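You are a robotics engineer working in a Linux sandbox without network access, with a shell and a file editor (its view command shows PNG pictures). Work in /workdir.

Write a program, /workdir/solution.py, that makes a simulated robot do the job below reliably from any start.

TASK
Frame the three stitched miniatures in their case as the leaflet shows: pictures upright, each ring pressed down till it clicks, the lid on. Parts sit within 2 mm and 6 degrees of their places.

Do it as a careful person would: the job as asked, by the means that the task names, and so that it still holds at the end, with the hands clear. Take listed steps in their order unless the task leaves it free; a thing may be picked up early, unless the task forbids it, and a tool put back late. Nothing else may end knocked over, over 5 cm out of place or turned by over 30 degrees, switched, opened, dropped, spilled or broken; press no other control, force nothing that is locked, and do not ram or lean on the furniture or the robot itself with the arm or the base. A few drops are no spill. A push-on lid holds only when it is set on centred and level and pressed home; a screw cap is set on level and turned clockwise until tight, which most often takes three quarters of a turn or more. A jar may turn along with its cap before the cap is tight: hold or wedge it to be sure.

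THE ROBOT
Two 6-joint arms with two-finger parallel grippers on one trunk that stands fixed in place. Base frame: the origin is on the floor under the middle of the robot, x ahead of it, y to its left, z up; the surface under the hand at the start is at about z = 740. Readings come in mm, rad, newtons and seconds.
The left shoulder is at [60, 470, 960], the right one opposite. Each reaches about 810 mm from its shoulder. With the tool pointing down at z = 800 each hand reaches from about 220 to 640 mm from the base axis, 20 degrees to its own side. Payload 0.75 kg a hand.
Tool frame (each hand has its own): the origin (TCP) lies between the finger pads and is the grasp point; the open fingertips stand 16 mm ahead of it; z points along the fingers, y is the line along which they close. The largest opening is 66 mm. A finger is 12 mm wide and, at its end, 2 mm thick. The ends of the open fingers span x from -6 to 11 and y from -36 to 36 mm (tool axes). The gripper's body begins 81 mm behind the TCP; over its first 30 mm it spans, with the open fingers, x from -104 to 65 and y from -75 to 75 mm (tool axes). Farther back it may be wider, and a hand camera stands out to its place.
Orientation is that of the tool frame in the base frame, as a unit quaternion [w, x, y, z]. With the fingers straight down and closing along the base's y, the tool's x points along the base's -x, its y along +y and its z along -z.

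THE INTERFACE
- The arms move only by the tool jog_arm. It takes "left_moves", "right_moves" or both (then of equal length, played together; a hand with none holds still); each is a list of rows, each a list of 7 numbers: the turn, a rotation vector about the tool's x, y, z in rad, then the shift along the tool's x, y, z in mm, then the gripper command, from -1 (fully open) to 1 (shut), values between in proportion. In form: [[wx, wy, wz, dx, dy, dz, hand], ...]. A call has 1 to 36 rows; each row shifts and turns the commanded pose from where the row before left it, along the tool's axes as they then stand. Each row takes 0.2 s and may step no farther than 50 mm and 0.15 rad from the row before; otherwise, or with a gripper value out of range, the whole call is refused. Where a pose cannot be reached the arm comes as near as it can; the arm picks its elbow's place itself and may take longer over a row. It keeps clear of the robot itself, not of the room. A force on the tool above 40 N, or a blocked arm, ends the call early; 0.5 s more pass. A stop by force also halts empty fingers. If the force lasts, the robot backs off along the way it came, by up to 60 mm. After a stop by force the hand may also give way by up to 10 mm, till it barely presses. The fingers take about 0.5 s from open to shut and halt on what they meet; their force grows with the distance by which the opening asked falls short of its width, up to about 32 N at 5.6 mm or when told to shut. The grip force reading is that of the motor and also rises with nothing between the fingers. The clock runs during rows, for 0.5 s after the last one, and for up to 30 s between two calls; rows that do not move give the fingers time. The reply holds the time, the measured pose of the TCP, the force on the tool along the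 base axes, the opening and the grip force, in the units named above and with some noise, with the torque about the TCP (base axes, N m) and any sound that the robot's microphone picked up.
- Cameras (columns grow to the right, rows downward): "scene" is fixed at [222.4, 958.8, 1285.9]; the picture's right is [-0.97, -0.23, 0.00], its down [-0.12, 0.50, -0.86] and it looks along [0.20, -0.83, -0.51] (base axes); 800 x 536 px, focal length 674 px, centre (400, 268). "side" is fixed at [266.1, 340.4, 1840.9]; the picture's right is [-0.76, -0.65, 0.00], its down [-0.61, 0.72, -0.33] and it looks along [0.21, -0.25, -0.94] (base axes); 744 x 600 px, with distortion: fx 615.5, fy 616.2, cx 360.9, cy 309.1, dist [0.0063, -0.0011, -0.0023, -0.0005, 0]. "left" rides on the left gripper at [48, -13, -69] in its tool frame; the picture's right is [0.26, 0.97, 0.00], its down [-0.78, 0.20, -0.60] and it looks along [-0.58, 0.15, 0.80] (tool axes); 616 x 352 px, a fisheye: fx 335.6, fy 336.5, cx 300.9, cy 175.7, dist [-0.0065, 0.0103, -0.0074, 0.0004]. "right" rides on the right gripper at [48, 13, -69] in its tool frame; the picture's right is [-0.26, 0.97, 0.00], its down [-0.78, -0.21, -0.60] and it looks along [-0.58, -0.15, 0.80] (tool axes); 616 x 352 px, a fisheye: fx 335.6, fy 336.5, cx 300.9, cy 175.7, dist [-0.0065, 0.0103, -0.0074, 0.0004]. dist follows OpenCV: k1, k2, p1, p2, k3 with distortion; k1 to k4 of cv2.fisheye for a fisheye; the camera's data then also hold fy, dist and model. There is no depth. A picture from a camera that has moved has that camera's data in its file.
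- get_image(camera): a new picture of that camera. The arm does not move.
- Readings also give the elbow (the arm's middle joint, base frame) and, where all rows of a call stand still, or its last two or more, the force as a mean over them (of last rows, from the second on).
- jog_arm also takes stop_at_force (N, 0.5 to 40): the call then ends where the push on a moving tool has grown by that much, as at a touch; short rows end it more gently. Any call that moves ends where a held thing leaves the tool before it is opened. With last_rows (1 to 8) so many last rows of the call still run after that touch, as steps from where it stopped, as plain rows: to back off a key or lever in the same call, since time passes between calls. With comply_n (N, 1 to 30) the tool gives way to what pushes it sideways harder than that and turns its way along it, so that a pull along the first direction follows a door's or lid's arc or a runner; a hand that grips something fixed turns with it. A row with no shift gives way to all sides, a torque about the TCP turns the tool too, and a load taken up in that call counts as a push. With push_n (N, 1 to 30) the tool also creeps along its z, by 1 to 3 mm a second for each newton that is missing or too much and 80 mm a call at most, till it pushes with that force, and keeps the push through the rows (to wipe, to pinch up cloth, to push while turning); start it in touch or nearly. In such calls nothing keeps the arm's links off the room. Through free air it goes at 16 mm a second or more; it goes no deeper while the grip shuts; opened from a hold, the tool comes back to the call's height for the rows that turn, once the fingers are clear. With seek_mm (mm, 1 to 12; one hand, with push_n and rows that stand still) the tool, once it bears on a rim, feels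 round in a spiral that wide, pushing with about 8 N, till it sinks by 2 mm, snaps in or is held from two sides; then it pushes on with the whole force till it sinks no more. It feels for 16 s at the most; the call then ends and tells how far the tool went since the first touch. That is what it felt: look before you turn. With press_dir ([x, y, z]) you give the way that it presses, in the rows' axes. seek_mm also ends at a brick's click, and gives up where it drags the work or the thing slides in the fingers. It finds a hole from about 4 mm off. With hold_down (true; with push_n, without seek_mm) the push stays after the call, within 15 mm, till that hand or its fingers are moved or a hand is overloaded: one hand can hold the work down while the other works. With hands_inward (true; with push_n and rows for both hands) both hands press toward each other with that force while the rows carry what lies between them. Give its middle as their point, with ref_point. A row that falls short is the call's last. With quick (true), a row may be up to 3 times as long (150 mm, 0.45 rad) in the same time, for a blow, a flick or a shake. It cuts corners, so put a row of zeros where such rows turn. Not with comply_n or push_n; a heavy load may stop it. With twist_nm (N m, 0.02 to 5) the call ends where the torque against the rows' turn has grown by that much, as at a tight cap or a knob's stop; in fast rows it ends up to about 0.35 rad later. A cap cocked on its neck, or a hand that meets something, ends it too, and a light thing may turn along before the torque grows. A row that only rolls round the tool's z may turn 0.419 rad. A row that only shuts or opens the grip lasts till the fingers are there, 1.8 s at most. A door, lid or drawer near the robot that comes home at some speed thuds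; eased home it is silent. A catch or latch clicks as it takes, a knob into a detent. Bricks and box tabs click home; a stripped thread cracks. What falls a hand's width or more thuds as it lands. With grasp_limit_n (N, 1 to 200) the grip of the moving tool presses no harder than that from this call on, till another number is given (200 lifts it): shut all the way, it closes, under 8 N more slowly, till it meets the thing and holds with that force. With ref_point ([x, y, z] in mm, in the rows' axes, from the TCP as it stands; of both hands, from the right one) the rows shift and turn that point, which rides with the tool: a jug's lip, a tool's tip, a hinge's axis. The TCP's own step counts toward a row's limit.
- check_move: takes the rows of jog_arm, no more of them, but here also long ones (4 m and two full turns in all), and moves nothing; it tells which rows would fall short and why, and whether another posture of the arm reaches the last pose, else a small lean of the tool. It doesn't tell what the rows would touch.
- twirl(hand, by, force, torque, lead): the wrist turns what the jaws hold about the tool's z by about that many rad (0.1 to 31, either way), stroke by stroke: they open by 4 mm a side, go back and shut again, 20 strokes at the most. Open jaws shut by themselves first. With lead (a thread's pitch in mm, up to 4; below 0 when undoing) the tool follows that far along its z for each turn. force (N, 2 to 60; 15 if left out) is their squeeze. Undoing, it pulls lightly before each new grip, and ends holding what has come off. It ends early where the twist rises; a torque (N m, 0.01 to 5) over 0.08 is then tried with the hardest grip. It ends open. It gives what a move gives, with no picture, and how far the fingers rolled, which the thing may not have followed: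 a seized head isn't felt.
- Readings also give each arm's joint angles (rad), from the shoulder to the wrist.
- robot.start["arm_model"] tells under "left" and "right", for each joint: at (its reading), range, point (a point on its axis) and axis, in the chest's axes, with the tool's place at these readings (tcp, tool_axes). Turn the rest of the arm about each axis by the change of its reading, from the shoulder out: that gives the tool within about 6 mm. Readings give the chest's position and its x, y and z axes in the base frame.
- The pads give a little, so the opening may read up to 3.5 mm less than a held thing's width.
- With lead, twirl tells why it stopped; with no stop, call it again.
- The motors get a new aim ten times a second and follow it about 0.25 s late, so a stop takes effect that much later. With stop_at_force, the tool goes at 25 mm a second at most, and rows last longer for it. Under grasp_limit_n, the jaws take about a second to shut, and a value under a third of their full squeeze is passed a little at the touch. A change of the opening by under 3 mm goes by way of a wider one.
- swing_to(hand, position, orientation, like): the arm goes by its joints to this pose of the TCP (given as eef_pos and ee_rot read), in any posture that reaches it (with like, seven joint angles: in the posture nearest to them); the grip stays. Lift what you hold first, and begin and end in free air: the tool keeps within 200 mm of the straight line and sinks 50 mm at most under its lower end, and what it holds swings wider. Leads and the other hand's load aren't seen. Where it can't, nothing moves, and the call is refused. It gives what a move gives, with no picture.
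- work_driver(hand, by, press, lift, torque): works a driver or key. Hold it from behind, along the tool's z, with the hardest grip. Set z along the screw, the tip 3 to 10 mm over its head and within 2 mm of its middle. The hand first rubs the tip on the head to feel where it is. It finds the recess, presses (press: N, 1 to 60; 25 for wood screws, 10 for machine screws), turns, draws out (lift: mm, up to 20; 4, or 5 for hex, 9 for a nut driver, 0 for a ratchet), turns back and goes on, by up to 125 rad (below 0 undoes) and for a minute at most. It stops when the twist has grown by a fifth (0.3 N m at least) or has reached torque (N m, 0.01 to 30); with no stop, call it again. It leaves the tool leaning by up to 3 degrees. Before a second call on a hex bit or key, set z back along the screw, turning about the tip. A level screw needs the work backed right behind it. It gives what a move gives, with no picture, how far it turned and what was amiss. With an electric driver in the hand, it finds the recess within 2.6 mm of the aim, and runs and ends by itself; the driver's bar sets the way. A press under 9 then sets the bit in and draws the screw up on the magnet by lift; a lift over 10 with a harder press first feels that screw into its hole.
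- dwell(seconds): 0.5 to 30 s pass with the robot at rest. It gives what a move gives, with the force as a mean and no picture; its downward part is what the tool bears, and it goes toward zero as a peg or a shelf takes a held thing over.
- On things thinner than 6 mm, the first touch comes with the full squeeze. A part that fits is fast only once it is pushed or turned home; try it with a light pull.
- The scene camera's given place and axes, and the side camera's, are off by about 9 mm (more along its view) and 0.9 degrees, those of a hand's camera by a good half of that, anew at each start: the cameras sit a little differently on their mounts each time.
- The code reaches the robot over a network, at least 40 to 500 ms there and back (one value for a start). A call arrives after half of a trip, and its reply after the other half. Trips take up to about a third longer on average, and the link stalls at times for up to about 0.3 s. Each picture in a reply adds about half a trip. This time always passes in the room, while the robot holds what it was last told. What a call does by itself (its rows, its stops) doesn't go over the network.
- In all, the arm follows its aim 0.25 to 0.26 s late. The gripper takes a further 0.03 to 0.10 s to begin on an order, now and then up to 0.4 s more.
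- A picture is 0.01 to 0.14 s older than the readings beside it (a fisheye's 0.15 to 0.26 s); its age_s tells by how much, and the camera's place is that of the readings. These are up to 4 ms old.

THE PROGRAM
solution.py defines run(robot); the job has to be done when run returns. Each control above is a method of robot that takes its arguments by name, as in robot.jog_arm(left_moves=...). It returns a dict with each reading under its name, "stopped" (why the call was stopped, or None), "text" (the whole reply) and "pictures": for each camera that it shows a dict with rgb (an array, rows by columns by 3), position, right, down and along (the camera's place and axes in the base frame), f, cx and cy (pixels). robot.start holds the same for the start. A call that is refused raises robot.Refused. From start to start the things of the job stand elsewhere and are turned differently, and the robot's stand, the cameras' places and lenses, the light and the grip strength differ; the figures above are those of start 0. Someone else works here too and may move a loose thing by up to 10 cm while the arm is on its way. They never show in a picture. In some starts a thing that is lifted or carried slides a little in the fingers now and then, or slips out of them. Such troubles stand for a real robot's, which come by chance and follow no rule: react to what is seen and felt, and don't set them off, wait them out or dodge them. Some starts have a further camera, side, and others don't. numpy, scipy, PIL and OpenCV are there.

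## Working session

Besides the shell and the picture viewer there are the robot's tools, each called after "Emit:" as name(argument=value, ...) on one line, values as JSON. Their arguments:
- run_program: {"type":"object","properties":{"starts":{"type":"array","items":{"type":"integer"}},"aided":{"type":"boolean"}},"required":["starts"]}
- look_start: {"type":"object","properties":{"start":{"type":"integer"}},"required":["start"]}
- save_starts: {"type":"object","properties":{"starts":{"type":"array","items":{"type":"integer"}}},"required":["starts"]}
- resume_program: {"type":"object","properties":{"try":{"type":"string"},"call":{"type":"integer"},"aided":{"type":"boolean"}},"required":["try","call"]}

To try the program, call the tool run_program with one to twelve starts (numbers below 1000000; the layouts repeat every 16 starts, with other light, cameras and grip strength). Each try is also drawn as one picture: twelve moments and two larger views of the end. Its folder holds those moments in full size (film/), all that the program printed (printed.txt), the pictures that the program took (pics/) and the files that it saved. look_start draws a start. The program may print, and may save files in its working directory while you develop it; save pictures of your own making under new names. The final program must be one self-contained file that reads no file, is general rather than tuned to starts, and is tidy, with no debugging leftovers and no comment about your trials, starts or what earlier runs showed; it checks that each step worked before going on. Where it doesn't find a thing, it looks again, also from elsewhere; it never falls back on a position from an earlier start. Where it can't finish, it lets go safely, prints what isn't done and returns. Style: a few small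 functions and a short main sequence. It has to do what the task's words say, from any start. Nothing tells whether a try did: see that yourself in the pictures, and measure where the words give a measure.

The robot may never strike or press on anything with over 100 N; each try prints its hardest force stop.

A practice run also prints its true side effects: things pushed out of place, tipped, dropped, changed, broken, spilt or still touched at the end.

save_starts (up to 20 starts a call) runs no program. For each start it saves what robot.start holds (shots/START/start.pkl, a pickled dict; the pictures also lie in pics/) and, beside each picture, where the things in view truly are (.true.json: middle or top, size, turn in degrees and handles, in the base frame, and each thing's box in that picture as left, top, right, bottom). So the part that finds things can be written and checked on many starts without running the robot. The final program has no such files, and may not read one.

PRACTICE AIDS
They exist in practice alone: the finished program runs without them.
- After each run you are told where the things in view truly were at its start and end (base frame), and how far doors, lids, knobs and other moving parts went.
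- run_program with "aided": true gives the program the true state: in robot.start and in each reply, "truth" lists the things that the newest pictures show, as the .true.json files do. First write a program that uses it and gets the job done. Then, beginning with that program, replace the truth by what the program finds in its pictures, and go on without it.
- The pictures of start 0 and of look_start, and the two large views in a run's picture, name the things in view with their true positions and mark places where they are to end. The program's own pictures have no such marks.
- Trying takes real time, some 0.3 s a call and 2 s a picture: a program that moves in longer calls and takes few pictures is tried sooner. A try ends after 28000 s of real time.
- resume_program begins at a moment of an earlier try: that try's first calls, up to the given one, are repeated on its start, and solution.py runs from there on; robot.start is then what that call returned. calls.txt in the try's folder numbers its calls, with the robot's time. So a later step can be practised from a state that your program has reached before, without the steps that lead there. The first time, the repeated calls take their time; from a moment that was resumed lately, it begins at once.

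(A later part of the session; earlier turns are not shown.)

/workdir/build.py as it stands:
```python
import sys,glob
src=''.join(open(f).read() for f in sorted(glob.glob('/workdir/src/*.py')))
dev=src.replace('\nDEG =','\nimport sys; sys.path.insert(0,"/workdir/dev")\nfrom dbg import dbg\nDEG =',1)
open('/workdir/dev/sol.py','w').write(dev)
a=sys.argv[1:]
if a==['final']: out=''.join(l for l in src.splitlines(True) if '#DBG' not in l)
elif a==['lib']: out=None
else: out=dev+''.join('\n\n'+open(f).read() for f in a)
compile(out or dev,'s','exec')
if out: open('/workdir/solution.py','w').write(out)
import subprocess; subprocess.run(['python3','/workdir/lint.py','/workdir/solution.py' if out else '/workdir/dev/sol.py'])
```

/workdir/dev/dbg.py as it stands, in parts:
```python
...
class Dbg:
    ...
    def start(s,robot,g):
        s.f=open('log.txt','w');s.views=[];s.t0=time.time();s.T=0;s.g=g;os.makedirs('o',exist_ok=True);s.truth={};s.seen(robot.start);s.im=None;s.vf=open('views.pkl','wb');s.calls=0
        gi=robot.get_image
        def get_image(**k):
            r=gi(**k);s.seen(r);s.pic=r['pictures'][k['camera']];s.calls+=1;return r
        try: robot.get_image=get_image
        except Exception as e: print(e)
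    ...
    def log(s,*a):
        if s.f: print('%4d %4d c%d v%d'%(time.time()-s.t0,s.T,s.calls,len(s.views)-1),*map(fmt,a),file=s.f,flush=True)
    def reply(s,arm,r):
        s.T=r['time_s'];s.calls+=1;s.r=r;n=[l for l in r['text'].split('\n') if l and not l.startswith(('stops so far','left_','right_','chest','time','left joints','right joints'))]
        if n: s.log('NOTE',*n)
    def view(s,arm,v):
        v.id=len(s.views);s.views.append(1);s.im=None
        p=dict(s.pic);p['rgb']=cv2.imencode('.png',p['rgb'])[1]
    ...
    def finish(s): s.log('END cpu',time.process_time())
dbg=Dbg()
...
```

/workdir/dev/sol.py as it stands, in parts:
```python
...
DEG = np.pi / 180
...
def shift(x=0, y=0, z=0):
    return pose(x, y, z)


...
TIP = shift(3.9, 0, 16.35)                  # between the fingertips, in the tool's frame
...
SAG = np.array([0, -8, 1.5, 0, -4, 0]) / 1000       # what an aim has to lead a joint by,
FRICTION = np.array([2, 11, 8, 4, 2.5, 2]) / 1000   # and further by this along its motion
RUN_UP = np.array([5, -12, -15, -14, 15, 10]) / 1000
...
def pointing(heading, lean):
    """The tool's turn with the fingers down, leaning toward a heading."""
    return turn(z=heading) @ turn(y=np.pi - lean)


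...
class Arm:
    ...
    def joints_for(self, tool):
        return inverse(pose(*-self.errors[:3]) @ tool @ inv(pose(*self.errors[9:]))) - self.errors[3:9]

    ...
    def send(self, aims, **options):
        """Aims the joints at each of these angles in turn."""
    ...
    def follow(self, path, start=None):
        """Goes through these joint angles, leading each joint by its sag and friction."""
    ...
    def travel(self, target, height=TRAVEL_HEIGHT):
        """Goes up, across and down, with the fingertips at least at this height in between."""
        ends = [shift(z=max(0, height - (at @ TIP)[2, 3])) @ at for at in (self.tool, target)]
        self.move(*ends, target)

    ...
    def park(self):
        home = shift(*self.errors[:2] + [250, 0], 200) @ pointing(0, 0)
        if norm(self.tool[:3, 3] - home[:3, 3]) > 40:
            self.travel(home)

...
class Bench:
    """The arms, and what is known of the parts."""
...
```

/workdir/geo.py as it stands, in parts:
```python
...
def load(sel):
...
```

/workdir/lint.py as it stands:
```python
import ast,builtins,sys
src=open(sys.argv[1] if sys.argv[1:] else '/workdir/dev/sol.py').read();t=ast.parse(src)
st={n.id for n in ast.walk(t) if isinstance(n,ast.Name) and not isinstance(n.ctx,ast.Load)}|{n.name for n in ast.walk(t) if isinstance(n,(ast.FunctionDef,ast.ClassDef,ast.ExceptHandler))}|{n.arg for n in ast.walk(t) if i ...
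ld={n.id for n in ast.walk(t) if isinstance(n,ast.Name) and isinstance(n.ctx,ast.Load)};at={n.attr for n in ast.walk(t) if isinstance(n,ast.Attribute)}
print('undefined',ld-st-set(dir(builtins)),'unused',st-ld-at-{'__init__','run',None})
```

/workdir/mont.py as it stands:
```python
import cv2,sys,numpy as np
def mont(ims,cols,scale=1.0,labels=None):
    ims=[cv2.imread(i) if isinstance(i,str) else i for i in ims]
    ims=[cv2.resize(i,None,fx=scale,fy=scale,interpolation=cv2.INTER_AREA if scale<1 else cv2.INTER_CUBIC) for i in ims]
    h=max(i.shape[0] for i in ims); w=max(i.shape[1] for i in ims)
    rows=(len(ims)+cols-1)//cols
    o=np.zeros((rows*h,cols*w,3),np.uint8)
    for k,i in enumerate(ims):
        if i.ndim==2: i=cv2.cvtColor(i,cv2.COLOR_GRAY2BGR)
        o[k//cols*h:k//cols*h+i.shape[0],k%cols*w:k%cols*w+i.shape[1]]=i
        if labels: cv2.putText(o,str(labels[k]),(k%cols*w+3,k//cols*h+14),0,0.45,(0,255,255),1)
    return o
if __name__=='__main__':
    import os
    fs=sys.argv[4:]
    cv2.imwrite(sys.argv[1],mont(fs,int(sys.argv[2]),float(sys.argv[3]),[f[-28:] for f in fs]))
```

Emit:
run_program(starts=[0,2,4,5,7,9], aided=true)

```text
start 0: the program ran to its end; ended at 2296 s after 1186 calls; force stops 0; side effects: none; picture: runs/014_start0/film.png
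truly, at the start (base frame, mm): oval frame back middle [384.0, 430.0, 753.0], turned -49.0 degrees; posy miniature middle [518.0, 520.0, 746.0], turned -6.0 degrees; square frame back middle [586.0, 344.0, 753.0], turned 0.0 degrees; sampler miniature middle [465.0, 406.0, 755.0], turned 14.0 degrees; round frame back middle [640.0, 207.0, 753.0], turned 107.0 degrees; moon miniature middle [665.0, 320.0, 755.0], turned -108.0 degrees; case lid middle [574.0, -290.0, 773.0], turned -174.0 degrees; oval frame ring middle [391.0, -325.0, 750.0], turned 30.0 degrees; square frame ring middle [392.0, 59.0, 753.0], turned 15.0 degrees; round frame ring middle [666.0, -182.0, 753.0], turned -4.0 degrees; miniature case middle [500.0, 80.0, 758.0], turned -90.0 degrees; teal project board middle [540.0, 80.0, 747.0], turned -90.0 degrees
truly, at the end (base frame, mm): oval frame back middle [501.0, 147.0, 768.0], turned -89.0 degrees; posy miniature middle [501.0, 147.0, 775.0], turned -89.0 degrees; square frame back middle [502.0, 11.0, 768.0], turned -90.0 degrees; sampler miniature middle [502.0, 10.0, 775.0], turned -180.0 degrees; round frame back middle [501.0, 79.0, 768.0], turned -16.0 degrees; moon miniature middle [501.0, 79.0, 775.0], turned -90.0 degrees; case lid middle [502.0, 79.0, 785.0], turned -90.0 degrees; oval frame ring middle [337.0, 6.0, 744.0], turned -90.0 degrees; square frame ring middle [502.0, 11.0, 776.0], turned 91.0 degrees; round frame ring middle [501.0, 79.0, 776.0], turned 59.0 degrees

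start 2: the program ran to its end; ended at 2080 s after 1025 calls; force stops 0; side effects: none; picture: runs/014_start2/film.png
truly, at the start (base frame, mm): oval frame back middle [591.0, 75.0, 753.0], turned 127.0 degrees; posy miniature middle [584.0, -167.0, 755.0], turned 16.0 degrees; square frame back middle [382.0, -10.0, 753.0], turned -3.0 degrees; sampler miniature middle [405.0, -144.0, 755.0], turned 109.0 degrees; round frame back middle [526.0, 293.0, 749.0], turned 43.0 degrees; moon miniature middle [415.0, 155.0, 755.0], turned 68.0 degrees; case lid middle [574.0, -409.0, 773.0], turned 88.0 degrees; oval frame ring middle [430.0, -523.0, 750.0], turned -53.0 degrees; square frame ring middle [369.0, -278.0, 751.0], turned 21.0 degrees; round frame ring middle [475.0, -442.0, 753.0], turned 9.0 degrees; miniature case middle [500.0, -120.0, 758.0], turned -90.0 degrees; teal project board middle [540.0, -120.0, 747.0], turned -90.0 degrees
truly, at the end (base frame, mm): oval frame back middle [504.0, -50.0, 772.0], turned -90.0 degrees; posy miniature middle [503.0, -50.0, 779.0], turned -90.0 degrees; square frame back middle [501.0, -187.0, 768.0], turned 0.0 degrees; sampler miniature middle [500.0, -188.0, 775.0], turned 90.0 degrees; round frame back middle [501.0, -119.0, 768.0], turned 16.0 degrees; moon miniature middle [501.0, -119.0, 775.0], turned -90.0 degrees; case lid middle [502.0, -119.0, 785.0], turned 90.0 degrees; oval frame ring middle [504.0, -50.0, 780.0], turned -89.0 degrees; square frame ring middle [501.0, -187.0, 776.0], turned 90.0 degrees; round frame ring middle [501.0, -119.0, 776.0], turned 8.0 degrees

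start 4: the program ran to its end; ended at 2506 s after 1364 calls; force stops 0; side effects: none; picture: runs/014_start4/film.png
truly, at the start (base frame, mm): oval frame back middle [381.0, 276.0, 753.0], turned 123.0 degrees; posy miniature middle [617.0, 325.0, 755.0], turned 88.0 degrees; square frame back middle [408.0, 107.0, 753.0], turned 26.0 degrees; sampler miniature middle [613.0, 222.0, 755.0], turned 27.0 degrees; round frame back middle [594.0, 139.0, 753.0], turned 29.0 degrees; moon miniature middle [526.0, 333.0, 755.0], turned -110.0 degrees; case lid middle [597.0, -199.0, 773.0], turned 151.0 degrees; oval frame ring middle [397.0, -235.0, 753.0], turned -109.0 degrees; square frame ring middle [373.0, -112.0, 753.0], turned -153.0 degrees; round frame ring middle [384.0, -315.0, 753.0], turned 2.0 degrees; miniature case middle [500.0, 30.0, 758.0], turned -90.0 degrees; teal project board middle [540.0, 30.0, 747.0], turned -90.0 degrees
truly, at the end (base frame, mm): oval frame back middle [499.0, 97.0, 768.0], turned -90.0 degrees; posy miniature middle [499.0, 96.0, 775.0], turned -89.0 degrees; square frame back middle [500.0, -39.0, 768.0], turned -180.0 degrees; sampler miniature middle [504.0, -44.0, 778.0], turned -47.0 degrees; round frame back middle [499.0, 29.0, 768.0], turned -28.0 degrees; moon miniature middle [499.0, 29.0, 775.0], turned -90.0 degrees; case lid middle [500.0, 30.0, 794.0], turned 90.0 degrees; oval frame ring middle [499.0, 97.0, 776.0], turned 91.0 degrees; square frame ring middle [447.0, -61.0, 764.0], turned -92.0 degrees; round frame ring middle [499.0, 29.0, 776.0], turned -88.0 degrees

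start 5: the program crashed; ended at 1425 s after 701 calls; force stops 1, the hardest at 46 N; side effects: none; picture: runs/014_start5/film.png
truly, at the start (base frame, mm): oval frame back middle [373.0, 312.0, 752.0], turned 174.0 degrees; posy miniature middle [591.0, 10.0, 755.0], turned -144.0 degrees; square frame back middle [631.0, 354.0, 753.0], turned -14.0 degrees; sampler miniature middle [649.0, 280.0, 755.0], turned -104.0 degrees; round frame back middle [473.0, 299.0, 753.0], turned 143.0 degrees; moon miniature middle [538.0, 429.0, 753.0], turned 116.0 degrees; case lid middle [570.0, -225.0, 773.0], turned -90.0 degrees; oval frame ring middle [666.0, -126.0, 753.0], turned -105.0 degrees; square frame ring middle [371.0, -50.0, 752.0], turned 149.0 degrees; round frame ring middle [464.0, -379.0, 749.0], turned 30.0 degrees; miniature case middle [500.0, 30.0, 758.0], turned -90.0 degrees; teal project board middle [540.0, 30.0, 747.0], turned -90.0 degrees
truly, at the end (base frame, mm): oval frame back middle [457.0, 12.0, 768.0], turned -88.0 degrees; posy miniature middle [551.0, -69.0, 755.0], turned -140.0 degrees; square frame back middle [473.0, 83.0, 756.0], turned -84.0 degrees; sampler miniature middle [592.0, 204.0, 755.0], turned -100.0 degrees; round frame back middle [435.0, -50.0, 772.0], turned 102.0 degrees; moon miniature middle [523.0, 410.0, 746.0], turned 83.0 degrees; case lid middle [545.0, -305.0, 773.0], turned -86.0 degrees; oval frame ring middle [635.0, -200.0, 753.0], turned -101.0 degrees; square frame ring middle [336.0, -140.0, 752.0], turned 146.0 degrees; round frame ring middle [449.0, -464.0, 749.0], turned 33.0 degrees; teal project board middle [500.0, -53.0, 747.0], turned -86.0 degrees; miniature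 case middle [461.0, -56.0, 758.0], turned -86.0 degrees
Traceback (most recent call last):
  File "solution.py", line 1150, in run
    dbg.hook(bench, part)  #DBG
    ~~~~~~~~^^^^^^^^^^^^^
  File "solution.py", line 1157, in geo_views
    if not part.done and part.kind != "lid" and norm((part.pose - part.home)[:3, 3]) < 4:
                                                      ~~~~~~~~~~^~~~~~~~~~~
TypeError: unsupported operand type(s) for -: 'NoneType' and 'float'

start 7: the program crashed; ended at 1558 s after 830 calls; force stops 0; side effects: none; picture: runs/014_start7/film.png
truly, at the start (base frame, mm): oval frame back middle [389.0, 382.0, 750.0], turned -58.0 degrees; posy miniature middle [391.0, 158.0, 755.0], turned 97.0 degrees; square frame back middle [363.0, 297.0, 750.0], turned 178.0 degrees; sampler miniature middle [621.0, 120.0, 755.0], turned -30.0 degrees; round frame back middle [635.0, 348.0, 753.0], turned 70.0 degrees; moon miniature middle [570.0, 453.0, 746.0], turned 41.0 degrees; case lid middle [626.0, -117.0, 773.0], turned -77.0 degrees; oval frame ring middle [388.0, -52.0, 753.0], turned -136.0 degrees; square frame ring middle [492.0, -404.0, 753.0], turned -15.0 degrees; round frame ring middle [500.0, -289.0, 753.0], turned 20.0 degrees; miniature case middle [500.0, -20.0, 758.0], turned -90.0 degrees; teal project board middle [540.0, -20.0, 747.0], turned -90.0 degrees
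truly, at the end (base frame, mm): oval frame back middle [502.0, 47.0, 772.0], turned 89.0 degrees; posy miniature middle [502.0, 47.0, 779.0], turned -91.0 degrees; square frame back middle [504.0, -89.0, 772.0], turned 180.0 degrees; sampler miniature middle [502.0, -87.0, 782.0], turned 0.0 degrees; round frame back middle [502.0, -21.0, 772.0], turned 65.0 degrees; moon miniature middle [502.0, -18.0, 782.0], turned -90.0 degrees; case lid middle [612.0, -100.0, 773.0], turned -77.0 degrees; oval frame ring middle [504.0, 49.0, 787.0], turned -87.0 degrees; square frame ring middle [480.0, -387.0, 753.0], turned -15.0 degrees; round frame ring middle [487.0, -272.0, 753.0], turned 21.0 degrees
Traceback (most recent call last):
  File "solution.py", line 1150, in run
    dbg.hook(bench, part)  #DBG
    ~~~~~~~~^^^^^^^^^^^^^
  File "solution.py", line 1157, in geo_views
    if not part.done and part.kind != "lid" and norm((part.pose - part.home)[:3, 3]) < 4:
                                                      ~~~~~~~~~~^~~~~~~~~~~
TypeError: unsupported operand type(s) for -: 'NoneType' and 'float'

start 9: the program crashed; ended at 1635 s after 841 calls; force stops 0; side effects: none; picture: runs/014_start9/film.png
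truly, at the start (base frame, mm): oval frame back middle [590.0, 342.0, 753.0], turned 101.0 degrees; posy miniature middle [398.0, 197.0, 755.0], turned -116.0 degrees; square frame back middle [361.0, 366.0, 750.0], turned 170.0 degrees; sampler miniature middle [586.0, -32.0, 755.0], turned 142.0 degrees; round frame back middle [400.0, 22.0, 753.0], turned -102.0 degrees; moon miniature middle [568.0, 474.0, 746.0], turned 126.0 degrees; case lid middle [596.0, -308.0, 773.0], turned 89.0 degrees; oval frame ring middle [389.0, -56.0, 753.0], turned 7.0 degrees; square frame ring middle [597.0, 78.0, 753.0], turned 173.0 degrees; round frame ring middle [465.0, -325.0, 753.0], turned 117.0 degrees; miniature case middle [500.0, 30.0, 758.0], turned -90.0 degrees; teal project board middle [540.0, 30.0, 747.0], turned -90.0 degrees
truly, at the end (base frame, mm): oval frame back middle [540.0, 65.0, 768.0], turned 91.0 degrees; posy miniature middle [437.0, 165.0, 755.0], turned -116.0 degrees; square frame back middle [496.0, -33.0, 769.0], turned 1.0 degrees; sampler miniature middle [622.0, -64.0, 755.0], turned 141.0 degrees; round frame back middle [489.0, 38.0, 766.0], turned -19.0 degrees; moon miniature middle [568.0, 474.0, 746.0], turned 126.0 degrees; case lid middle [630.0, -340.0, 773.0], turned 88.0 degrees; oval frame ring middle [426.0, -88.0, 753.0], turned 6.0 degrees; square frame ring middle [634.0, 46.0, 753.0], turned 172.0 degrees; round frame ring middle [499.0, -357.0, 753.0], turned 117.0 degrees
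Traceback (most recent call last):
  File "solution.py", line 1150, in run
    dbg.hook(bench, part)  #DBG
    ~~~~~~~~^^^^^^^^^^^^^
  File "solution.py", line 1157, in geo_views
    if not part.done and part.kind != "lid" and norm((part.pose - part.home)[:3, 3]) < 4:
                                                      ~~~~~~~~~~^~~~~~~~~~~
TypeError: unsupported operand type(s) for -: 'NoneType' and 'float'
```

```bash
cd /workdir; cat > lg.sh <<'E'
#!/bin/bash
# lg.sh run from count [pattern] [width]
sed -n "/PLAN/,\$p" runs/$1/log.txt | grep -E "${4:-PLAN|  M |RELEASED|SETBACK|NOTE|home|press}" | sed -E 's/^ *[0-9]+ +[0-9]+ //; s/-0\.0/0/g; s/\.0([] ])/\1/g; s/  +/ /g; s/([[ -])0\./\1./g' | tail -n +$2 | head -$3 | cut -c1-${5:-170}
E
chmod +x lg.sh; ./lg.sh 014_start9 1 50
```

```text
c95 v35 PLAN oval back left .01 lean .00 [0 67.8 15 0 0 0]
c107 v39 M over .81 [.4 -5.3 16.5 -.3 .3 -.1] F [-9.2 7.7 2] case .77 [-.5 -.4 -.1 0 -.1 -.2] TRUE[0 62 31.4 1 -180]
c116 v40 M hover .83 [3.4 -2.5 9.7 -.1 -.4 .2] F [.9 -1.4 1.9] case .81 [-.5 -.1 .2 -.1 -.1 -.1] TRUE[3 65 24.4 0 -180]
c125 v41 M hover .83 [.9 -1.3 10.3 0 -.7 0] F [-1.4 .8 2.5] case .79 [-.7 .1 .3 -.1 0 -.1] TRUE[1 67 25.4 0 -180]
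c131 v42 M hover .82 [1.3 -.9 8.9 .2 -.3 -.1] F [-1.4 1.6 1.3] case .79 [-.7 .1 0 -.1 0 -.1] TRUE[1 67 24.4 0 -180]
c134 v43 M down .82 [.5 .2 1.2 1.1 .9 1.4] F [.7 -.4 5.6] case .74 [-.9 -.8 1.6 -.5 -.3 -.1] TRUE[0 67 17.4 1 -180]
c135 v43 home [.8 .4 1] [-1 .7 8.7]
c136 v44 M pressed .82 [.5 .2 1.2 1.1 1.2 2] F [-1 .7 8.7] case .74 [-.7 -.9 1.3 -.6 -.4 -.4] TRUE[1 67 17.4 0 -180]
c141 v45 RELEASED oval back .87 [.2 -.6 0 .8 1 2.4] 0 TRUE[0 68 15.4 0 -180]
c143 v46 PLAN round back left .52 lean 10.00 [0 0 15 0 0 90]
c152 v50 M over .78 [2.7 .3 15.3 .4 -.7 .3] F [-9.5 10.9 .8] case .77 [.4 -.8 .8 -.2 .5 -.3] TRUE[2 1 31.4 0 78]
c156 v51 M hover .80 [1.3 -1.9 8.6 -.2 -.6 -.1] F [-7.8 8.5 1.8] case .75 [.4 -.7 .3 -.2 .6 -.4] TRUE[1 -2 24.4 0 78]
c165 v52 M hover .81 [2.6 -3.2 8.7 -.5 .1 0] F [2.2 -2.6 2.3] case .78 [.3 -.8 -.7 -.3 .2 -.5] TRUE[2 -3 23.4 1 78]
c173 v53 M hover .81 [1.3 -1.6 7.9 -.4 -.7 -.4] F [2.6 -1.9 2] case .76 [.1 -.6 .6 -.2 .6 -.4] TRUE[1 -1 23.4 0 78]
c182 v54 M hover .82 [.7 -.6 4.1 -1 1.1 -.4] F [-.1 .1 .2] case .71 [.1 -.6 .1 0 -1 -.1] TRUE[0 0 19.4 1 78]
c185 v55 M down .82 [.5 -2.2 4.6 -1.3 .2 -.6] F [-9.6 9.5 1] case .74 [0 -.9 .7 .1 -.4 0] TRUE[-1 -2 20.4 1 78]
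c187 v56 M slid .82 [-.7 -.6 4.5 -.2 -.5 .6] F [-4.2 4.9 1.3] case .72 [.3 -.9 .4 -.4 .8 -.6] TRUE[-1 0 20.4 1 79]
c189 v57 M slid .82 [.7 -.1 3.5 -.9 1 -.8] F [1.5 -2.6 1.4] case .75 [.3 -.3 .1 0 -1.1 -.1] TRUE[0 1 18.4 1 78]
c191 v58 M slid .75 [-.8 .2 3 2.1 1.9 .7] F [-9.7 9.7 1.6] case .75 [.1 0 .6 -.4 .8 -.6] TRUE[0 1 18.4 3 79]
c193 v59 M slid .76 [0 -.3 2.9 1.9 1.4 .2] F [1.6 -2.2 4] case .76 [0 .2 .6 -.3 .9 -.5] TRUE[0 0 18.4 3 79]
c202 v60 M hover .80 [.3 -.3 7.4 0 .9 -.1] F [.8 .1 3.4] case .74 [1 -1 .3 -.4 .2 -.4] TRUE[0 0 22.4 1 78]
c211 v61 M hover .80 [.4 -1.1 6.8 -.5 -.2 -.5] F [-6.9 6.5 .6] case .76 [1 -.9 -.2 -.2 0 -.2] TRUE[0 -1 21.4 1 78]
c214 v62 M down .82 [-.5 -2.1 4.3 -.4 -.1 -.6] F [-8.9 9.4 3.5] case .77 [1.3 -1 .1 -.1 0 -.1] TRUE[0 -2 19.4 0 78]
c216 v63 M slid .81 [-.6 -1.8 4.2 -.3 0 -.3] F [-5.8 5 2.8] case .76 [.9 -1 0 -.1 .1 -.1] TRUE[-1 -2 19.4 0 79]
c218 v64 M slid .79 [-.7 0 3.9 0 .3 -.1] F [4.7 -5.3 8.6] case .76 [.8 -1.2 .1 -.1 .3 -.1] TRUE[-1 0 19.4 1 79]
c220 v65 M slid .79 [0 .3 3.5 -.1 -.1 .1] F [1.6 -2.7 6.9] case .75 [.7 -1 .2 -.1 .3 -.1] TRUE[0 0 18.4 0 79]
c222 v66 M slid .79 [1.1 -.5 3.4 -.2 1.3 -.3] F [-13.7 11.9 7.4] case .65 [.5 -.5 0 0 -1.1 0] TRUE[0 0 18.4 0 79]
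c231 v67 M hover .80 [1.3 -.6 10.2 0 -1.4 0] F [-2.1 2.9 1.8] case .75 [1.1 -1 0 -.1 0 -.1] TRUE[1 -1 25.4 1 79]
c233 v68 M hover .79 [1.4 -1.9 9.6 -.2 -.2 .1] F [-4.7 5.5 1.4] case .73 [1.3 -1.2 0 -.3 .1 -.4] TRUE[2 -2 24.4 0 79]
c242 v69 M hover .81 [1.4 -2 4.1 -1.1 -.7 -.1] F [9.2 -8.4 2.1] case .76 [1.2 -1.2 .1 -.1 0 -.1] TRUE[2 -2 19.4 1 79]
c251 v70 M hover .78 [3.2 -3.9 11.4 0 -.6 .2] F [.1 -.4 2.1] case .74 [1.3 -1.1 -.1 -.6 0 -.6] TRUE[3 -4 26.4 1 79]
c254 v71 M down .83 [1.6 -1.9 3.7 -3.2 -3.3 -.2] F [7 -7.2 8.1] case .76 [1.2 -1 -.1 -.1 0 -.1] TRUE[1 -2 18.4 5 79]
c256 v72 M slid .83 [.5 -.7 3.4 -2.9 -3.4 -.2] F [4.5 -4.1 7.2] case .76 [.8 -1 .2 -.1 .3 -.1] TRUE[0 -1 18.4 4 79]
c258 v73 M slid .84 [-.3 .3 3.2 -2.1 -2.7 0] F [-5.5 5.5 1.9] case .76 [-.5 .3 .2 -.1 .2 -.2] TRUE[0 1 18.4 3 79]
c260 v74 M slid .82 [.3 -.3 3.2 -2.4 -3 -.1] F [-10.3 11.1 8] case .76 [-.1 -.1 .1 -.1 .3 -.2] TRUE[0 0 18.4 4 79]
c262 v75 M slid .83 [.3 -.2 3.2 -2.4 -3.1 -.1] F [4 -2.5 7.1] case .76 [-.1 -.1 .1 -.1 .2 -.2] TRUE[0 0 18.4 4 80]
c271 v76 SETBACK it is not where it should be
c277 v77 PLAN round back left .47 lean 10.00 [0 0 15 0 0 30]
c291 v81 M over .78 [2.7 -2.1 13.8 .2 -.9 .2] F [-10.2 11 0] case .74 [-.9 .6 .4 -.1 .5 -.1] TRUE[3 -2 29.4 0 106]
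c300 v82 M hover .80 [-.8 -2.2 7.6 -.3 -.2 .3] F [-11.5 9.5 1.7] case .76 [-.8 .4 .1 -.4 .1 -.4] TRUE[0 -2 22.4 1 105]
c308 v83 M hover .80 [1.1 -1.7 6.7 -.5 -.5 -.2] F [-3.4 3.4 1.7] case .76 [-1.1 .9 .7 -.2 .6 -.2] TRUE[1 -2 22.4 1 105]
c317 v84 M hover .81 [3.5 -.9 10.1 -1.3 -1 .3] F [-5.2 5.7 1.1] case .74 [-.8 .7 .1 -.3 .2 -.2] TRUE[4 -1 25.4 2 106]
c326 v85 M hover .80 [2.9 -2.2 9.7 -.3 -.4 .1] F [-2.1 1.7 2.2] case .77 [-.4 .4 .3 -.3 .2 -.2] TRUE[3 -2 25.4 0 105]
c329 v86 M down .80 [2.3 -1.5 3.7 -.2 -.8 .2] F [6.5 -7.4 7.2] case .80 [-1 .8 .4 -.1 .6 -.2] TRUE[3 -2 19.4 0 105]
c331 v87 M slid .83 [.6 -.3 3.3 0 -1.4 0] F [9.1 -9.6 7.7] case .79 [-1.2 1.2 1 -.2 1 -.3] TRUE[1 0 19.4 0 105]
c333 v88 M slid .82 [-.3 0 2.2 .1 -1.4 0] F [-5 6 1.8] case .79 [-1.2 1.1 .9 -.3 .9 -.3] TRUE[0 0 18.4 0 105]
c334 v88 home [-.5 .9 2.2] [-5.8 7 3.7]
c335 v89 M pressed .81 [-.2 -.1 2.1 .1 -1.5 0] F [-5.8 7 3.7] case .79 [-1.1 1.1 .9 -.3 .9 -.3] TRUE[0 0 17.4 0 105]
c340 v90 RELEASED round back .91 [.7 -2.1 2.5 -7.1 -2.9 -.3] 0 TRUE[1 -1 18.4 7 105]
c340 v90 SETBACK it does not lie right
```

```bash
cd /workdir; for s in 0 2 4 5 7 9; do echo "== $s"; ./lg.sh 014_start$s 1 400 "PLAN|RELEASED|SETBACK|NOTE" 90 | sed -E 's/ lean.*//; s/ TRUE.*//; s/^c[0-9]+ //' | awk '{printf "%s | ", $0} END {print ""}' | sed 's/RELEASED/R/g; s/PLAN/P/g; s/SETBACK/SB/g; s/it does not lie right/askew/g; s/it is not where it should be/lost/g'; grep settle runs/014_start$s/log.txt | awk '{print $6}' | sort | uniq -c | awk '{printf "%s:%s ",$2,$1} END {print ""}'; done; grep settle runs/014_start9/log.txt | head -14
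```

```text
== 0
v35 P oval back left .00 | v47 R oval back .86 [-.6 .2 -.2 1 1.5 3.1] 0 | v48 P round back left .61 | v87 R round back .89 [.2 0 2.6 .2 -5 -.5] 0 | v87 SB askew | v88 P round back left .02 | v97 R round back .83 [1.2 -2.5 3.5 -6.3 -3 -.2] 0 | v97 SB askew | v98 P round back left .02 | v113 R round back .89 [.1 -.2 .4 -.2 0 -.1] 0 | v114 P square back left 1.01 | v122 R square back .87 [.2 .2 .2 -.1 .2 0] 0 | v123 P posy left .00 | v131 R posy .87 [-.7 1.1 0 -.2 1.2 1.4] 0 | v132 P moon left .38 | v140 R moon .87 [.4 -.1 .3 -.7 -.4 -.1] 0 | v141 P sampler left .99 | v153 R sampler .86 [-.9 1.5 .4 .3 .1 .5] 0 | v169 P oval ring right 1.60 | v172 NOTE stopped in row 22 (right hand): the held thing left the tool; the commanded | v172 SB stopped in row 22 (right hand): the held thing left the tool; the comman | v176 P oval ring right 1.72 | v181 SB the fingers do not get round it | v182 P oval ring right 1.72 | v187 SB the fingers do not get round it | v188 P oval ring right 1.72 | v196 P round ring right 2.47 | v202 P round ring left .35 | v213 NOTE heard: snap | v215 R round ring .92 [.2 0 .3 -.2 .1 .8] 1 | v216 P square ring left 1.02 | v222 NOTE heard: snap | v224 R square ring .75 [-1.7 -.5 -.6 .3 .6 .3] 1 | v240 P lid right 2.71 | v248 P lid left .08 | v257 R lid .85 [.8 -.2 1.4 .4 0 0] 0 | v257 SB askew | v294 SB it is not to be seen | v330 SB it is not to be seen | 
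1:7 2:5 3:6 4:11 5:6 6:3 7:1 8:27 
== 2
v31 P oval back left 2.60 | v36 P oval back right .46 | v47 R oval back .90 [.1 .4 .3 -.3 0 .7] 0 | v48 P round back left 1.62 | v53 P round back right .20 | v62 R round back .87 [-.2 .2 .2 -.1 .2 .1] 0 | v63 P square back right .12 | v73 R square back .90 [-.9 -.1 .6 0 -.1 .1] 0 | v74 P posy right 1.70 | v75 SB lost | v78 P posy right 2.88 | v83 P posy right .31 | v92 R posy .87 [.3 .9 1.4 -.1 1 .3] 0 | v92 SB askew | v93 P posy right .40 | v102 R posy .87 [.2 .3 1.3 -.3 .8 .5] 0 | v102 SB askew | v103 P moon left 1.58 | v108 P moon right .17 | v119 R moon .84 [0 -.1 .3 0 0 -.1] 0 | v120 P sampler right .02 | v128 R sampler .81 [-1.1 -.6 .3 0 0 0] 0 | v144 P oval ring right .28 | v154 NOTE heard: snap | v156 R oval ring .79 [0 .5 .7 2.7 -.1 -4.6] 1 | v156 SB askew | v157 P oval ring right .31 | v159 SB lost | v160 P oval ring right .31 | v162 SB lost | v163 P oval ring right .84 | v173 R oval ring .86 [4.3 .6 4.5 .6 -3.6 -1.5] 0 | v173 SB askew | v174 P round ring right .00 | v180 NOTE heard: snap | v182 R round ring .90 [-.1 .2 .4 -.1 .1 -.6] 1 | v183 P square ring right .06 | v189 NOTE heard: snap | v191 R square ring .82 [.1 .6 .6 .1 .1 0] 1 | v207 P lid right .00 | v216 R lid .62 [-2.9 1.1 -1.5 .9 1.6 -1] 0 | v216 SB askew | v253 SB it is not to be seen | v289 SB it is not to be seen | v325 SB it is not to be seen | 
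1:6 2:10 3:10 4:7 5:3 6:4 7:2 8:2 
== 4
v31 P oval back left .01 | v43 R oval back .87 [.6 -.5 -.1 .1 -.8 1.6] 0 | v44 P round back left .56 | v55 R round back .88 [-.3 .2 .1 -.1 0 -.2] 0 | v56 P square back left 1.95 | v61 P square back right .51 | v71 R square back .91 [-.2 -.3 .4 -.1 0 0] 0 | v72 P posy left .01 | v74 SB lost | v76 P posy left .01 | v88 R posy .81 [-1.1 .9 .6 .4 2.4 1.5] 0 | v88 SB askew | v89 P posy left .02 | v101 R posy .79 [-1 .7 .5 .8 2.1 1.2] 0 | v101 SB askew | v102 P posy left .02 | v113 R posy .80 [-.9 .9 .5 .5 1.9 .2] 0 | v114 P moon left .27 | v125 R moon .87 [.2 -1.2 -.9 -.7 .1 -.4] 0 | v126 P sampler left 1.89 | v131 P sampler right .40 | v145 R sampler .85 [.9 -1 1 .1 .2 .5] 0 | v161 P oval ring right 1.61 | v166 P oval ring left .21 | v172 NOTE heard: snap | v174 R oval ring .83 [-.6 1.5 -1.2 -.2 -.1 -.2] 1 | v175 P round ring right 1.20 | v181 NOTE heard: snap | v183 R round ring .93 [-.3 -.4 .6 -.1 -.3 -.6] 1 | v184 P square ring right .41 | v195 R square ring .56 [51.1 -43.1 -11.2 10 8.9 14.8] 0 | v195 SB askew | v196 P square ring right .31 | v203 SB lost | v205 P square ring right .38 | v216 R square ring .76 [-49.6 49.5 -12 -16.3 -14.1 2.8] 0 | v216 SB askew | v217 P square ring right .36 | v223 SB lost | v239 P lid right 1.37 | v257 SB lost | v294 SB it is not to be seen | v330 SB it is not to be seen | v366 SB it is not to be seen | 
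1:7 2:10 3:7 4:6 5:8 6:2 7:4 8:31 
== 5
v34 P oval back left .37 | v46 R oval back .88 [-.1 0 .2 0 .3 -.4] 0 | v47 P round back left .27 | v82 R round back .87 [2.2 .2 3.4 .1 -6.8 0] 0 | v82 SB askew | v83 P round back left .34 | v103 NOTE left hand out of reach, approached as far as the arm can: row 4 (row 4: joi | v103 SB a pose was out of reach | v104 P round back left .30 | v109 SB the fingers do not get round it | v110 P round back left .30 | v115 SB the fingers do not get round it | v116 P square back left 1.98 | v121 SB the fingers do not get round it | v122 P square back left 1.98 | v127 NOTE stopped in row 25 (left hand): the force on the tool passed its limit at 46 | v127 SB stopped in row 25 (left hand): the force on the tool passed its limit at | v134 P square back left 2.37 | v136 SB the fingers missed it | v190 SB it is not to be seen | 
1:1 2:2 3:1 4:3 5:2 7:3 8:27 
== 7
v34 P oval back left .26 | v64 SB the case is not where it was | v66 P oval back left .30 | v70 SB the case is not where it was | v71 P oval back left .28 | v75 SB the case is not where it was | v76 P oval back left .28 | v83 SB the case is not where it was | v85 P round back left 1.05 | v89 SB the case is not where it was | v90 P round back right .31 | v95 SB the fingers do not get round it | v96 P round back right .32 | v101 SB the case is not where it was | v102 P round back right .33 | v106 SB the case is not where it was | v108 P square back left 1.71 | v113 P square back right .23 | v117 SB the case is not where it was | v118 P square back right .02 | v122 SB the case is not where it was | v123 P square back right .03 | v127 SB the case is not where it was | v129 P posy left 10.84 | v133 SB the case is not where it was | v134 SB no hand can get at it | v135 SB no hand can get at it |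 v136 SB no hand can get at it | v137 P moon left 2.30 | v142 SB the case is not where it was | v143 P moon right 1.03 | v147 SB the case is not where it was | v148 P moon right 1.07 | v154 SB the case is not where it was | v155 P moon right .93 | v159 SB the case is not where it was | v160 P sampler left 9.73 | v165 P sampler right 8.07 | v169 SB the case is not where it was | v170 SB no hand can get at it | v171 P sampler right 13.02 | v175 SB the case is not where it was | v192 P oval ring left .41 | v194 SB lost | v195 P oval ring left .41 | v199 SB lost | v200 P oval ring left .50 | v204 SB the case is not where it was | v241 SB it is not to be seen | 
1:4 2:8 3:5 4:8 5:1 6:2 7:2 8:16 
== 9
v35 P oval back left .01 | v45 R oval back .87 [.2 -.6 0 .8 1 2.4] 0 | v46 P round back left .52 | v76 SB lost | v77 P round back left .47 | v90 R round back .91 [.7 -2.1 2.5 -7.1 -2.9 -.3] 0 | v90 SB askew | v91 P round back left .49 | v131 R round back .88 [3 -1.1 3.3 -2.6 -7 0] 0 | v131 SB askew | v132 P round back left .50 | v166 SB the case is not where it was | v168 P square back left 2.08 | v173 P square back right .67 | v177 SB the case is not where it was | v178 P square back right .58 | v183 SB the case is not where it was | v226 SB it is not to be seen | 
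1:6 2:2 3:4 4:3 5:2 6:1 7:3 8:34 
 258  226 c101 v36   settle 4 [-0.4 0.1 -0.5] [2.3 -4.1 2.1 8.6 -0.6 -0.3]
 289  251 c115 v39   settle 8 [2.1 -1.5 2.4] [-2.4 -20.0 20.0 -1.2 -19.7 -3.4]
 310  266 c124 v40   settle 8 [-0.1 -0.3 2.8] [-0.9 -9.5 15.6 -1.3 -11.7 0.2]
 323  277 c130 v41   settle 5 [0.5 -0.4 1.5] [0.6 -11.0 19.5 -1.8 -14.5 3.7]
 356  303 c146 v47   settle 1 [1.3 -0.8 -0.2] [0.8 -5.6 11.3 -4.6 -7.3 3.2]
 377  317 c155 v50   settle 3 [0.3 -0.1 0.6] [-1.2 -20.0 20.0 -2.5 -20.0 0.2]
 396  333 c164 v51   settle 8 [1.7 -1.5 1.4] [-3.0 -20.0 20.0 1.3 -12.7 -3.3]
 415  347 c172 v52   settle 7 [0.1 -0.0 1.4] [-1.3 -7.7 7.8 -1.8 -5.5 -0.6]
 436  363 c181 v53   settle 8 [-0.7 1.1 -4.3] [-4.1 -13.1 0.9 -2.9 -5.7 -4.9]
 489  402 c201 v59   settle 8 [-0.0 0.2 -0.6] [-1.3 -12.7 15.4 -1.4 -7.8 3.5]
 510  418 c210 v60   settle 8 [-0.7 0.5 -1.3] [-2.3 -5.1 -6.3 -4.0 2.3 1.1]
 571  456 c230 v66   settle 8 [1.0 0.5 2.6] [-1.1 -2.6 -6.1 -1.9 2.0 -0.4]
 575  458 c232 v67   settle 1 [0.5 -0.3 2.0] [-1.9 -2.4 -2.7 0.3 -0.7 -1.4]
 596  474 c241 v68   settle 8 [0.2 -0.1 -4.0] [-0.5 -20.0 14.8 -3.4 -11.1 5.2]
```

```bash
cd /workdir; python3 - <<'E'
s=open('/workdir/dev/dbg.py').read()
s=s.replace("        if n: s.log('NOTE',*n)\n","""        if n: s.log('NOTE',*n)
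        I=s.g['inverse'];pickle.dump(dict(c=s.calls,t=s.T,side=arm.side,aim=I(arm.aim),read=I(arm.read),q=np.array(r[arm.side+'_joint angles'] if arm.side+'_joint angles' in r else r[arm.side+'_joint_angles']),F=r[arm.side+'_force'],M=r[arm.side+'_torque'],w=arm.width,tag=getattr(s,'label',None)),s.jf);s.jf.flush()
""").replace("s.calls=0\n","s.calls=0;s.jf=open('joints.pkl','wb')\n")
s+='''
def joints(d):
    out=[]
    with open(d+'/joints.pkl','rb') as f:
        while 1:
            try: out.append(pickle.load(f))
            except Exception: return out
def plot(series,w=400,h=260,title='',xr=None,yr=None):
    im=np.full((h,w,3),255,np.uint8);X=np.concatenate([s[0] for s in series]);Y=np.concatenate([s[1] for s in series])
    x0,x1=xr or (X.min(),X.max());y0,y1=yr or (Y.min(),Y.max())
    for k,(x,y) in enumerate(series):
        p=np.c_[10+(np.array(x)-x0)/(x1-x0+1e-9)*(w-20),h-10-(np.array(y)-y0)/(y1-y0+1e-9)*(h-30)].round().astype(np.int32);c=[(200,0,0),(0,0,220),(0,150,0),(150,0,150),(0,140,200),(0,0,0)][k%6]
        cv2.polylines(im,[p],False,c,1,cv2.LINE_AA);[cv2.circle(im,tuple(map(int,q)),2,c,-1) for q in p]
    cv2.putText(im,'%s x%.0f..%.0f y%.0f..%.0f'%(title,x0,x1,y0,y1),(3,13),0,0.42,(0,0,0),1);cv2.rectangle(im,(0,0),(w,h),(160,160,160));return im
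'''
open('/workdir/dev/dbg.py','w').write(s)
import pickle;print([k for k in pickle.load(open('/workdir/shots/2/start.pkl','rb'))])
E
cat > exp/sys.py <<'E'
def run(robot):
    dbg.start(robot, globals())
    bench = Bench(robot)
    for arm in bench.arms: arm.park()
    arm = bench.arms[0]
    for lean in (10, 30):
        h = -45 * DEG
        T = shift(*arm.errors[:2] + 622 * np.array([np.cos(h), np.sin(h)]), 75) @ pointing(h, lean * DEG) @ inv(TIP)
        arm.travel(T); q = arm.joints_for(T)
        for amp in (1, 2):
            for k in range(10):
                dbg.label = ('rep', lean, amp, q)
                arm.follow([q + share * amp * RUN_UP for share in (0.5, 1, 1, 0.5, 0)])
        for s in [*np.linspace(0, 1, 21)[1:], *np.linspace(1, 0, 21)[1:]]:
            dbg.label = ('sweep', lean, 0, q)
            arm.send([q + SAG + FRICTION * arm.lead + s * np.array([15, -50, -50, -25, 20, 20]) / 1000])
        dbg.label = None
    dbg.finish()
E
python3 build.py exp/sys.py
```

```text
['stopped', 'text', 'time_s', 'left_eef_pos', 'left_ee_rot', 'left_force', 'left_torque', 'left_width', 'left_gripper_force', 'left_joint angles', 'left_elbow', 'right_eef_pos', 'right_ee_rot', 'right_force', 'right_torque', 'right_width', 'right_gripper_force', 'right_joint angles', 'right_elbow', 'chest position', 'chest axes', 'pictures', 'arm_model']
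undefined set() unused {'tilt_of'}
```

Emit:
run_program(starts=[9,5,2], aided=true)

```text
start 9: the program ran to its end; ended at 167 s after 124 calls; force stops 0; side effects: none; picture: runs/015_start9/film.png
truly, at the start (base frame, mm): oval frame back middle [590.0, 342.0, 753.0], turned 101.0 degrees; posy miniature middle [398.0, 197.0, 755.0], turned -116.0 degrees; square frame back middle [361.0, 366.0, 750.0], turned 170.0 degrees; sampler miniature middle [586.0, -32.0, 755.0], turned 142.0 degrees; round frame back middle [400.0, 22.0, 753.0], turned -102.0 degrees; moon miniature middle [568.0, 474.0, 746.0], turned 126.0 degrees; case lid middle [596.0, -308.0, 773.0], turned 89.0 degrees; oval frame ring middle [389.0, -56.0, 753.0], turned 7.0 degrees; square frame ring middle [597.0, 78.0, 753.0], turned 173.0 degrees; round frame ring middle [465.0, -325.0, 753.0], turned 117.0 degrees; miniature case middle [500.0, 30.0, 758.0], turned -90.0 degrees; teal project board middle [540.0, 30.0, 747.0], turned -90.0 degrees
truly, at the end (base frame, mm): oval frame back middle [590.0, 342.0, 753.0], turned 101.0 degrees; posy miniature middle [398.0, 197.0, 755.0], turned -116.0 degrees; square frame back middle [361.0, 366.0, 750.0], turned 170.0 degrees; sampler miniature middle [586.0, -32.0, 755.0], turned 142.0 degrees; round frame back middle [400.0, 22.0, 753.0], turned -102.0 degrees; moon miniature middle [568.0, 474.0, 746.0], turned 126.0 degrees; case lid middle [596.0, -308.0, 773.0], turned 89.0 degrees; oval frame ring middle [389.0, -56.0, 753.0], turned 7.0 degrees; square frame ring middle [597.0, 78.0, 753.0], turned 173.0 degrees; round frame ring middle [465.0, -325.0, 753.0], turned 117.0 degrees; miniature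 case middle [500.0, 30.0, 758.0], turned -90.0 degrees; teal project board middle [540.0, 30.0, 747.0], turned -90.0 degrees; miniature set leaflet middle [827.0, -15.0, 873.0], turned -91.0 degrees

start 5: the program ran to its end; ended at 166 s after 124 calls; force stops 0; side effects: none; picture: runs/015_start5/film.png
truly, at the start (base frame, mm): oval frame back middle [373.0, 312.0, 752.0], turned 174.0 degrees; posy miniature middle [591.0, 10.0, 755.0], turned -144.0 degrees; square frame back middle [631.0, 354.0, 753.0], turned -14.0 degrees; sampler miniature middle [649.0, 280.0, 755.0], turned -104.0 degrees; round frame back middle [473.0, 299.0, 753.0], turned 143.0 degrees; moon miniature middle [538.0, 429.0, 753.0], turned 116.0 degrees; case lid middle [570.0, -225.0, 773.0], turned -90.0 degrees; oval frame ring middle [666.0, -126.0, 753.0], turned -105.0 degrees; square frame ring middle [371.0, -50.0, 752.0], turned 149.0 degrees; round frame ring middle [464.0, -379.0, 749.0], turned 30.0 degrees; miniature case middle [500.0, 30.0, 758.0], turned -90.0 degrees; teal project board middle [540.0, 30.0, 747.0], turned -90.0 degrees
truly, at the end (base frame, mm): oval frame back middle [373.0, 312.0, 752.0], turned 174.0 degrees; posy miniature middle [591.0, 10.0, 755.0], turned -144.0 degrees; square frame back middle [631.0, 354.0, 753.0], turned -14.0 degrees; sampler miniature middle [649.0, 280.0, 755.0], turned -104.0 degrees; round frame back middle [473.0, 299.0, 753.0], turned 143.0 degrees; moon miniature middle [538.0, 429.0, 753.0], turned 116.0 degrees; case lid middle [570.0, -225.0, 773.0], turned -90.0 degrees; oval frame ring middle [666.0, -126.0, 753.0], turned -105.0 degrees; square frame ring middle [371.0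, -50.0, 752.0], turned 149.0 degrees; round frame ring middle [464.0, -379.0, 749.0], turned 30.0 degrees; miniature case middle [500.0, 30.0, 758.0], turned -90.0 degrees; teal project board middle [540.0, 30.0, 747.0], turned -90.0 degrees; miniature set leaflet middle [829.0, 22.0, 873.0], turned -90.0 degrees

start 2: the program ran to its end; ended at 177 s after 124 calls; force stops 0; side effects: none; picture: runs/015_start2/film.png
truly, at the start (base frame, mm): oval frame back middle [591.0, 75.0, 753.0], turned 127.0 degrees; posy miniature middle [584.0, -167.0, 755.0], turned 16.0 degrees; square frame back middle [382.0, -10.0, 753.0], turned -3.0 degrees; sampler miniature middle [405.0, -144.0, 755.0], turned 109.0 degrees; round frame back middle [526.0, 293.0, 749.0], turned 43.0 degrees; moon miniature middle [415.0, 155.0, 755.0], turned 68.0 degrees; case lid middle [574.0, -409.0, 773.0], turned 88.0 degrees; oval frame ring middle [430.0, -523.0, 750.0], turned -53.0 degrees; square frame ring middle [369.0, -278.0, 751.0], turned 21.0 degrees; round frame ring middle [475.0, -442.0, 753.0], turned 9.0 degrees; miniature case middle [500.0, -120.0, 758.0], turned -90.0 degrees; teal project board middle [540.0, -120.0, 747.0], turned -90.0 degrees
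truly, at the end (base frame, mm): oval frame back middle [591.0, 75.0, 753.0], turned 127.0 degrees; posy miniature middle [584.0, -167.0, 755.0], turned 16.0 degrees; square frame back middle [382.0, -10.0, 753.0], turned -3.0 degrees; sampler miniature middle [405.0, -144.0, 755.0], turned 109.0 degrees; round frame back middle [526.0, 293.0, 749.0], turned 43.0 degrees; moon miniature middle [415.0, 155.0, 755.0], turned 68.0 degrees; case lid middle [574.0, -409.0, 773.0], turned 88.0 degrees; oval frame ring middle [430.0, -523.0, 750.0], turned -53.0 degrees; square frame ring middle [369.0, -278.0, 751.0], turned 21.0 degrees; round frame ring middle [475.0, -442.0, 753.0], turned 9.0 degrees; miniature case middle [500.0, -120.0, 758.0], turned -90.0 degrees; teal project board middle [540.0, -120.0, 747.0], turned -90.0 degrees; miniature set leaflet middle [820.0, -111.0, 873.0], turned -91.0 degrees
```

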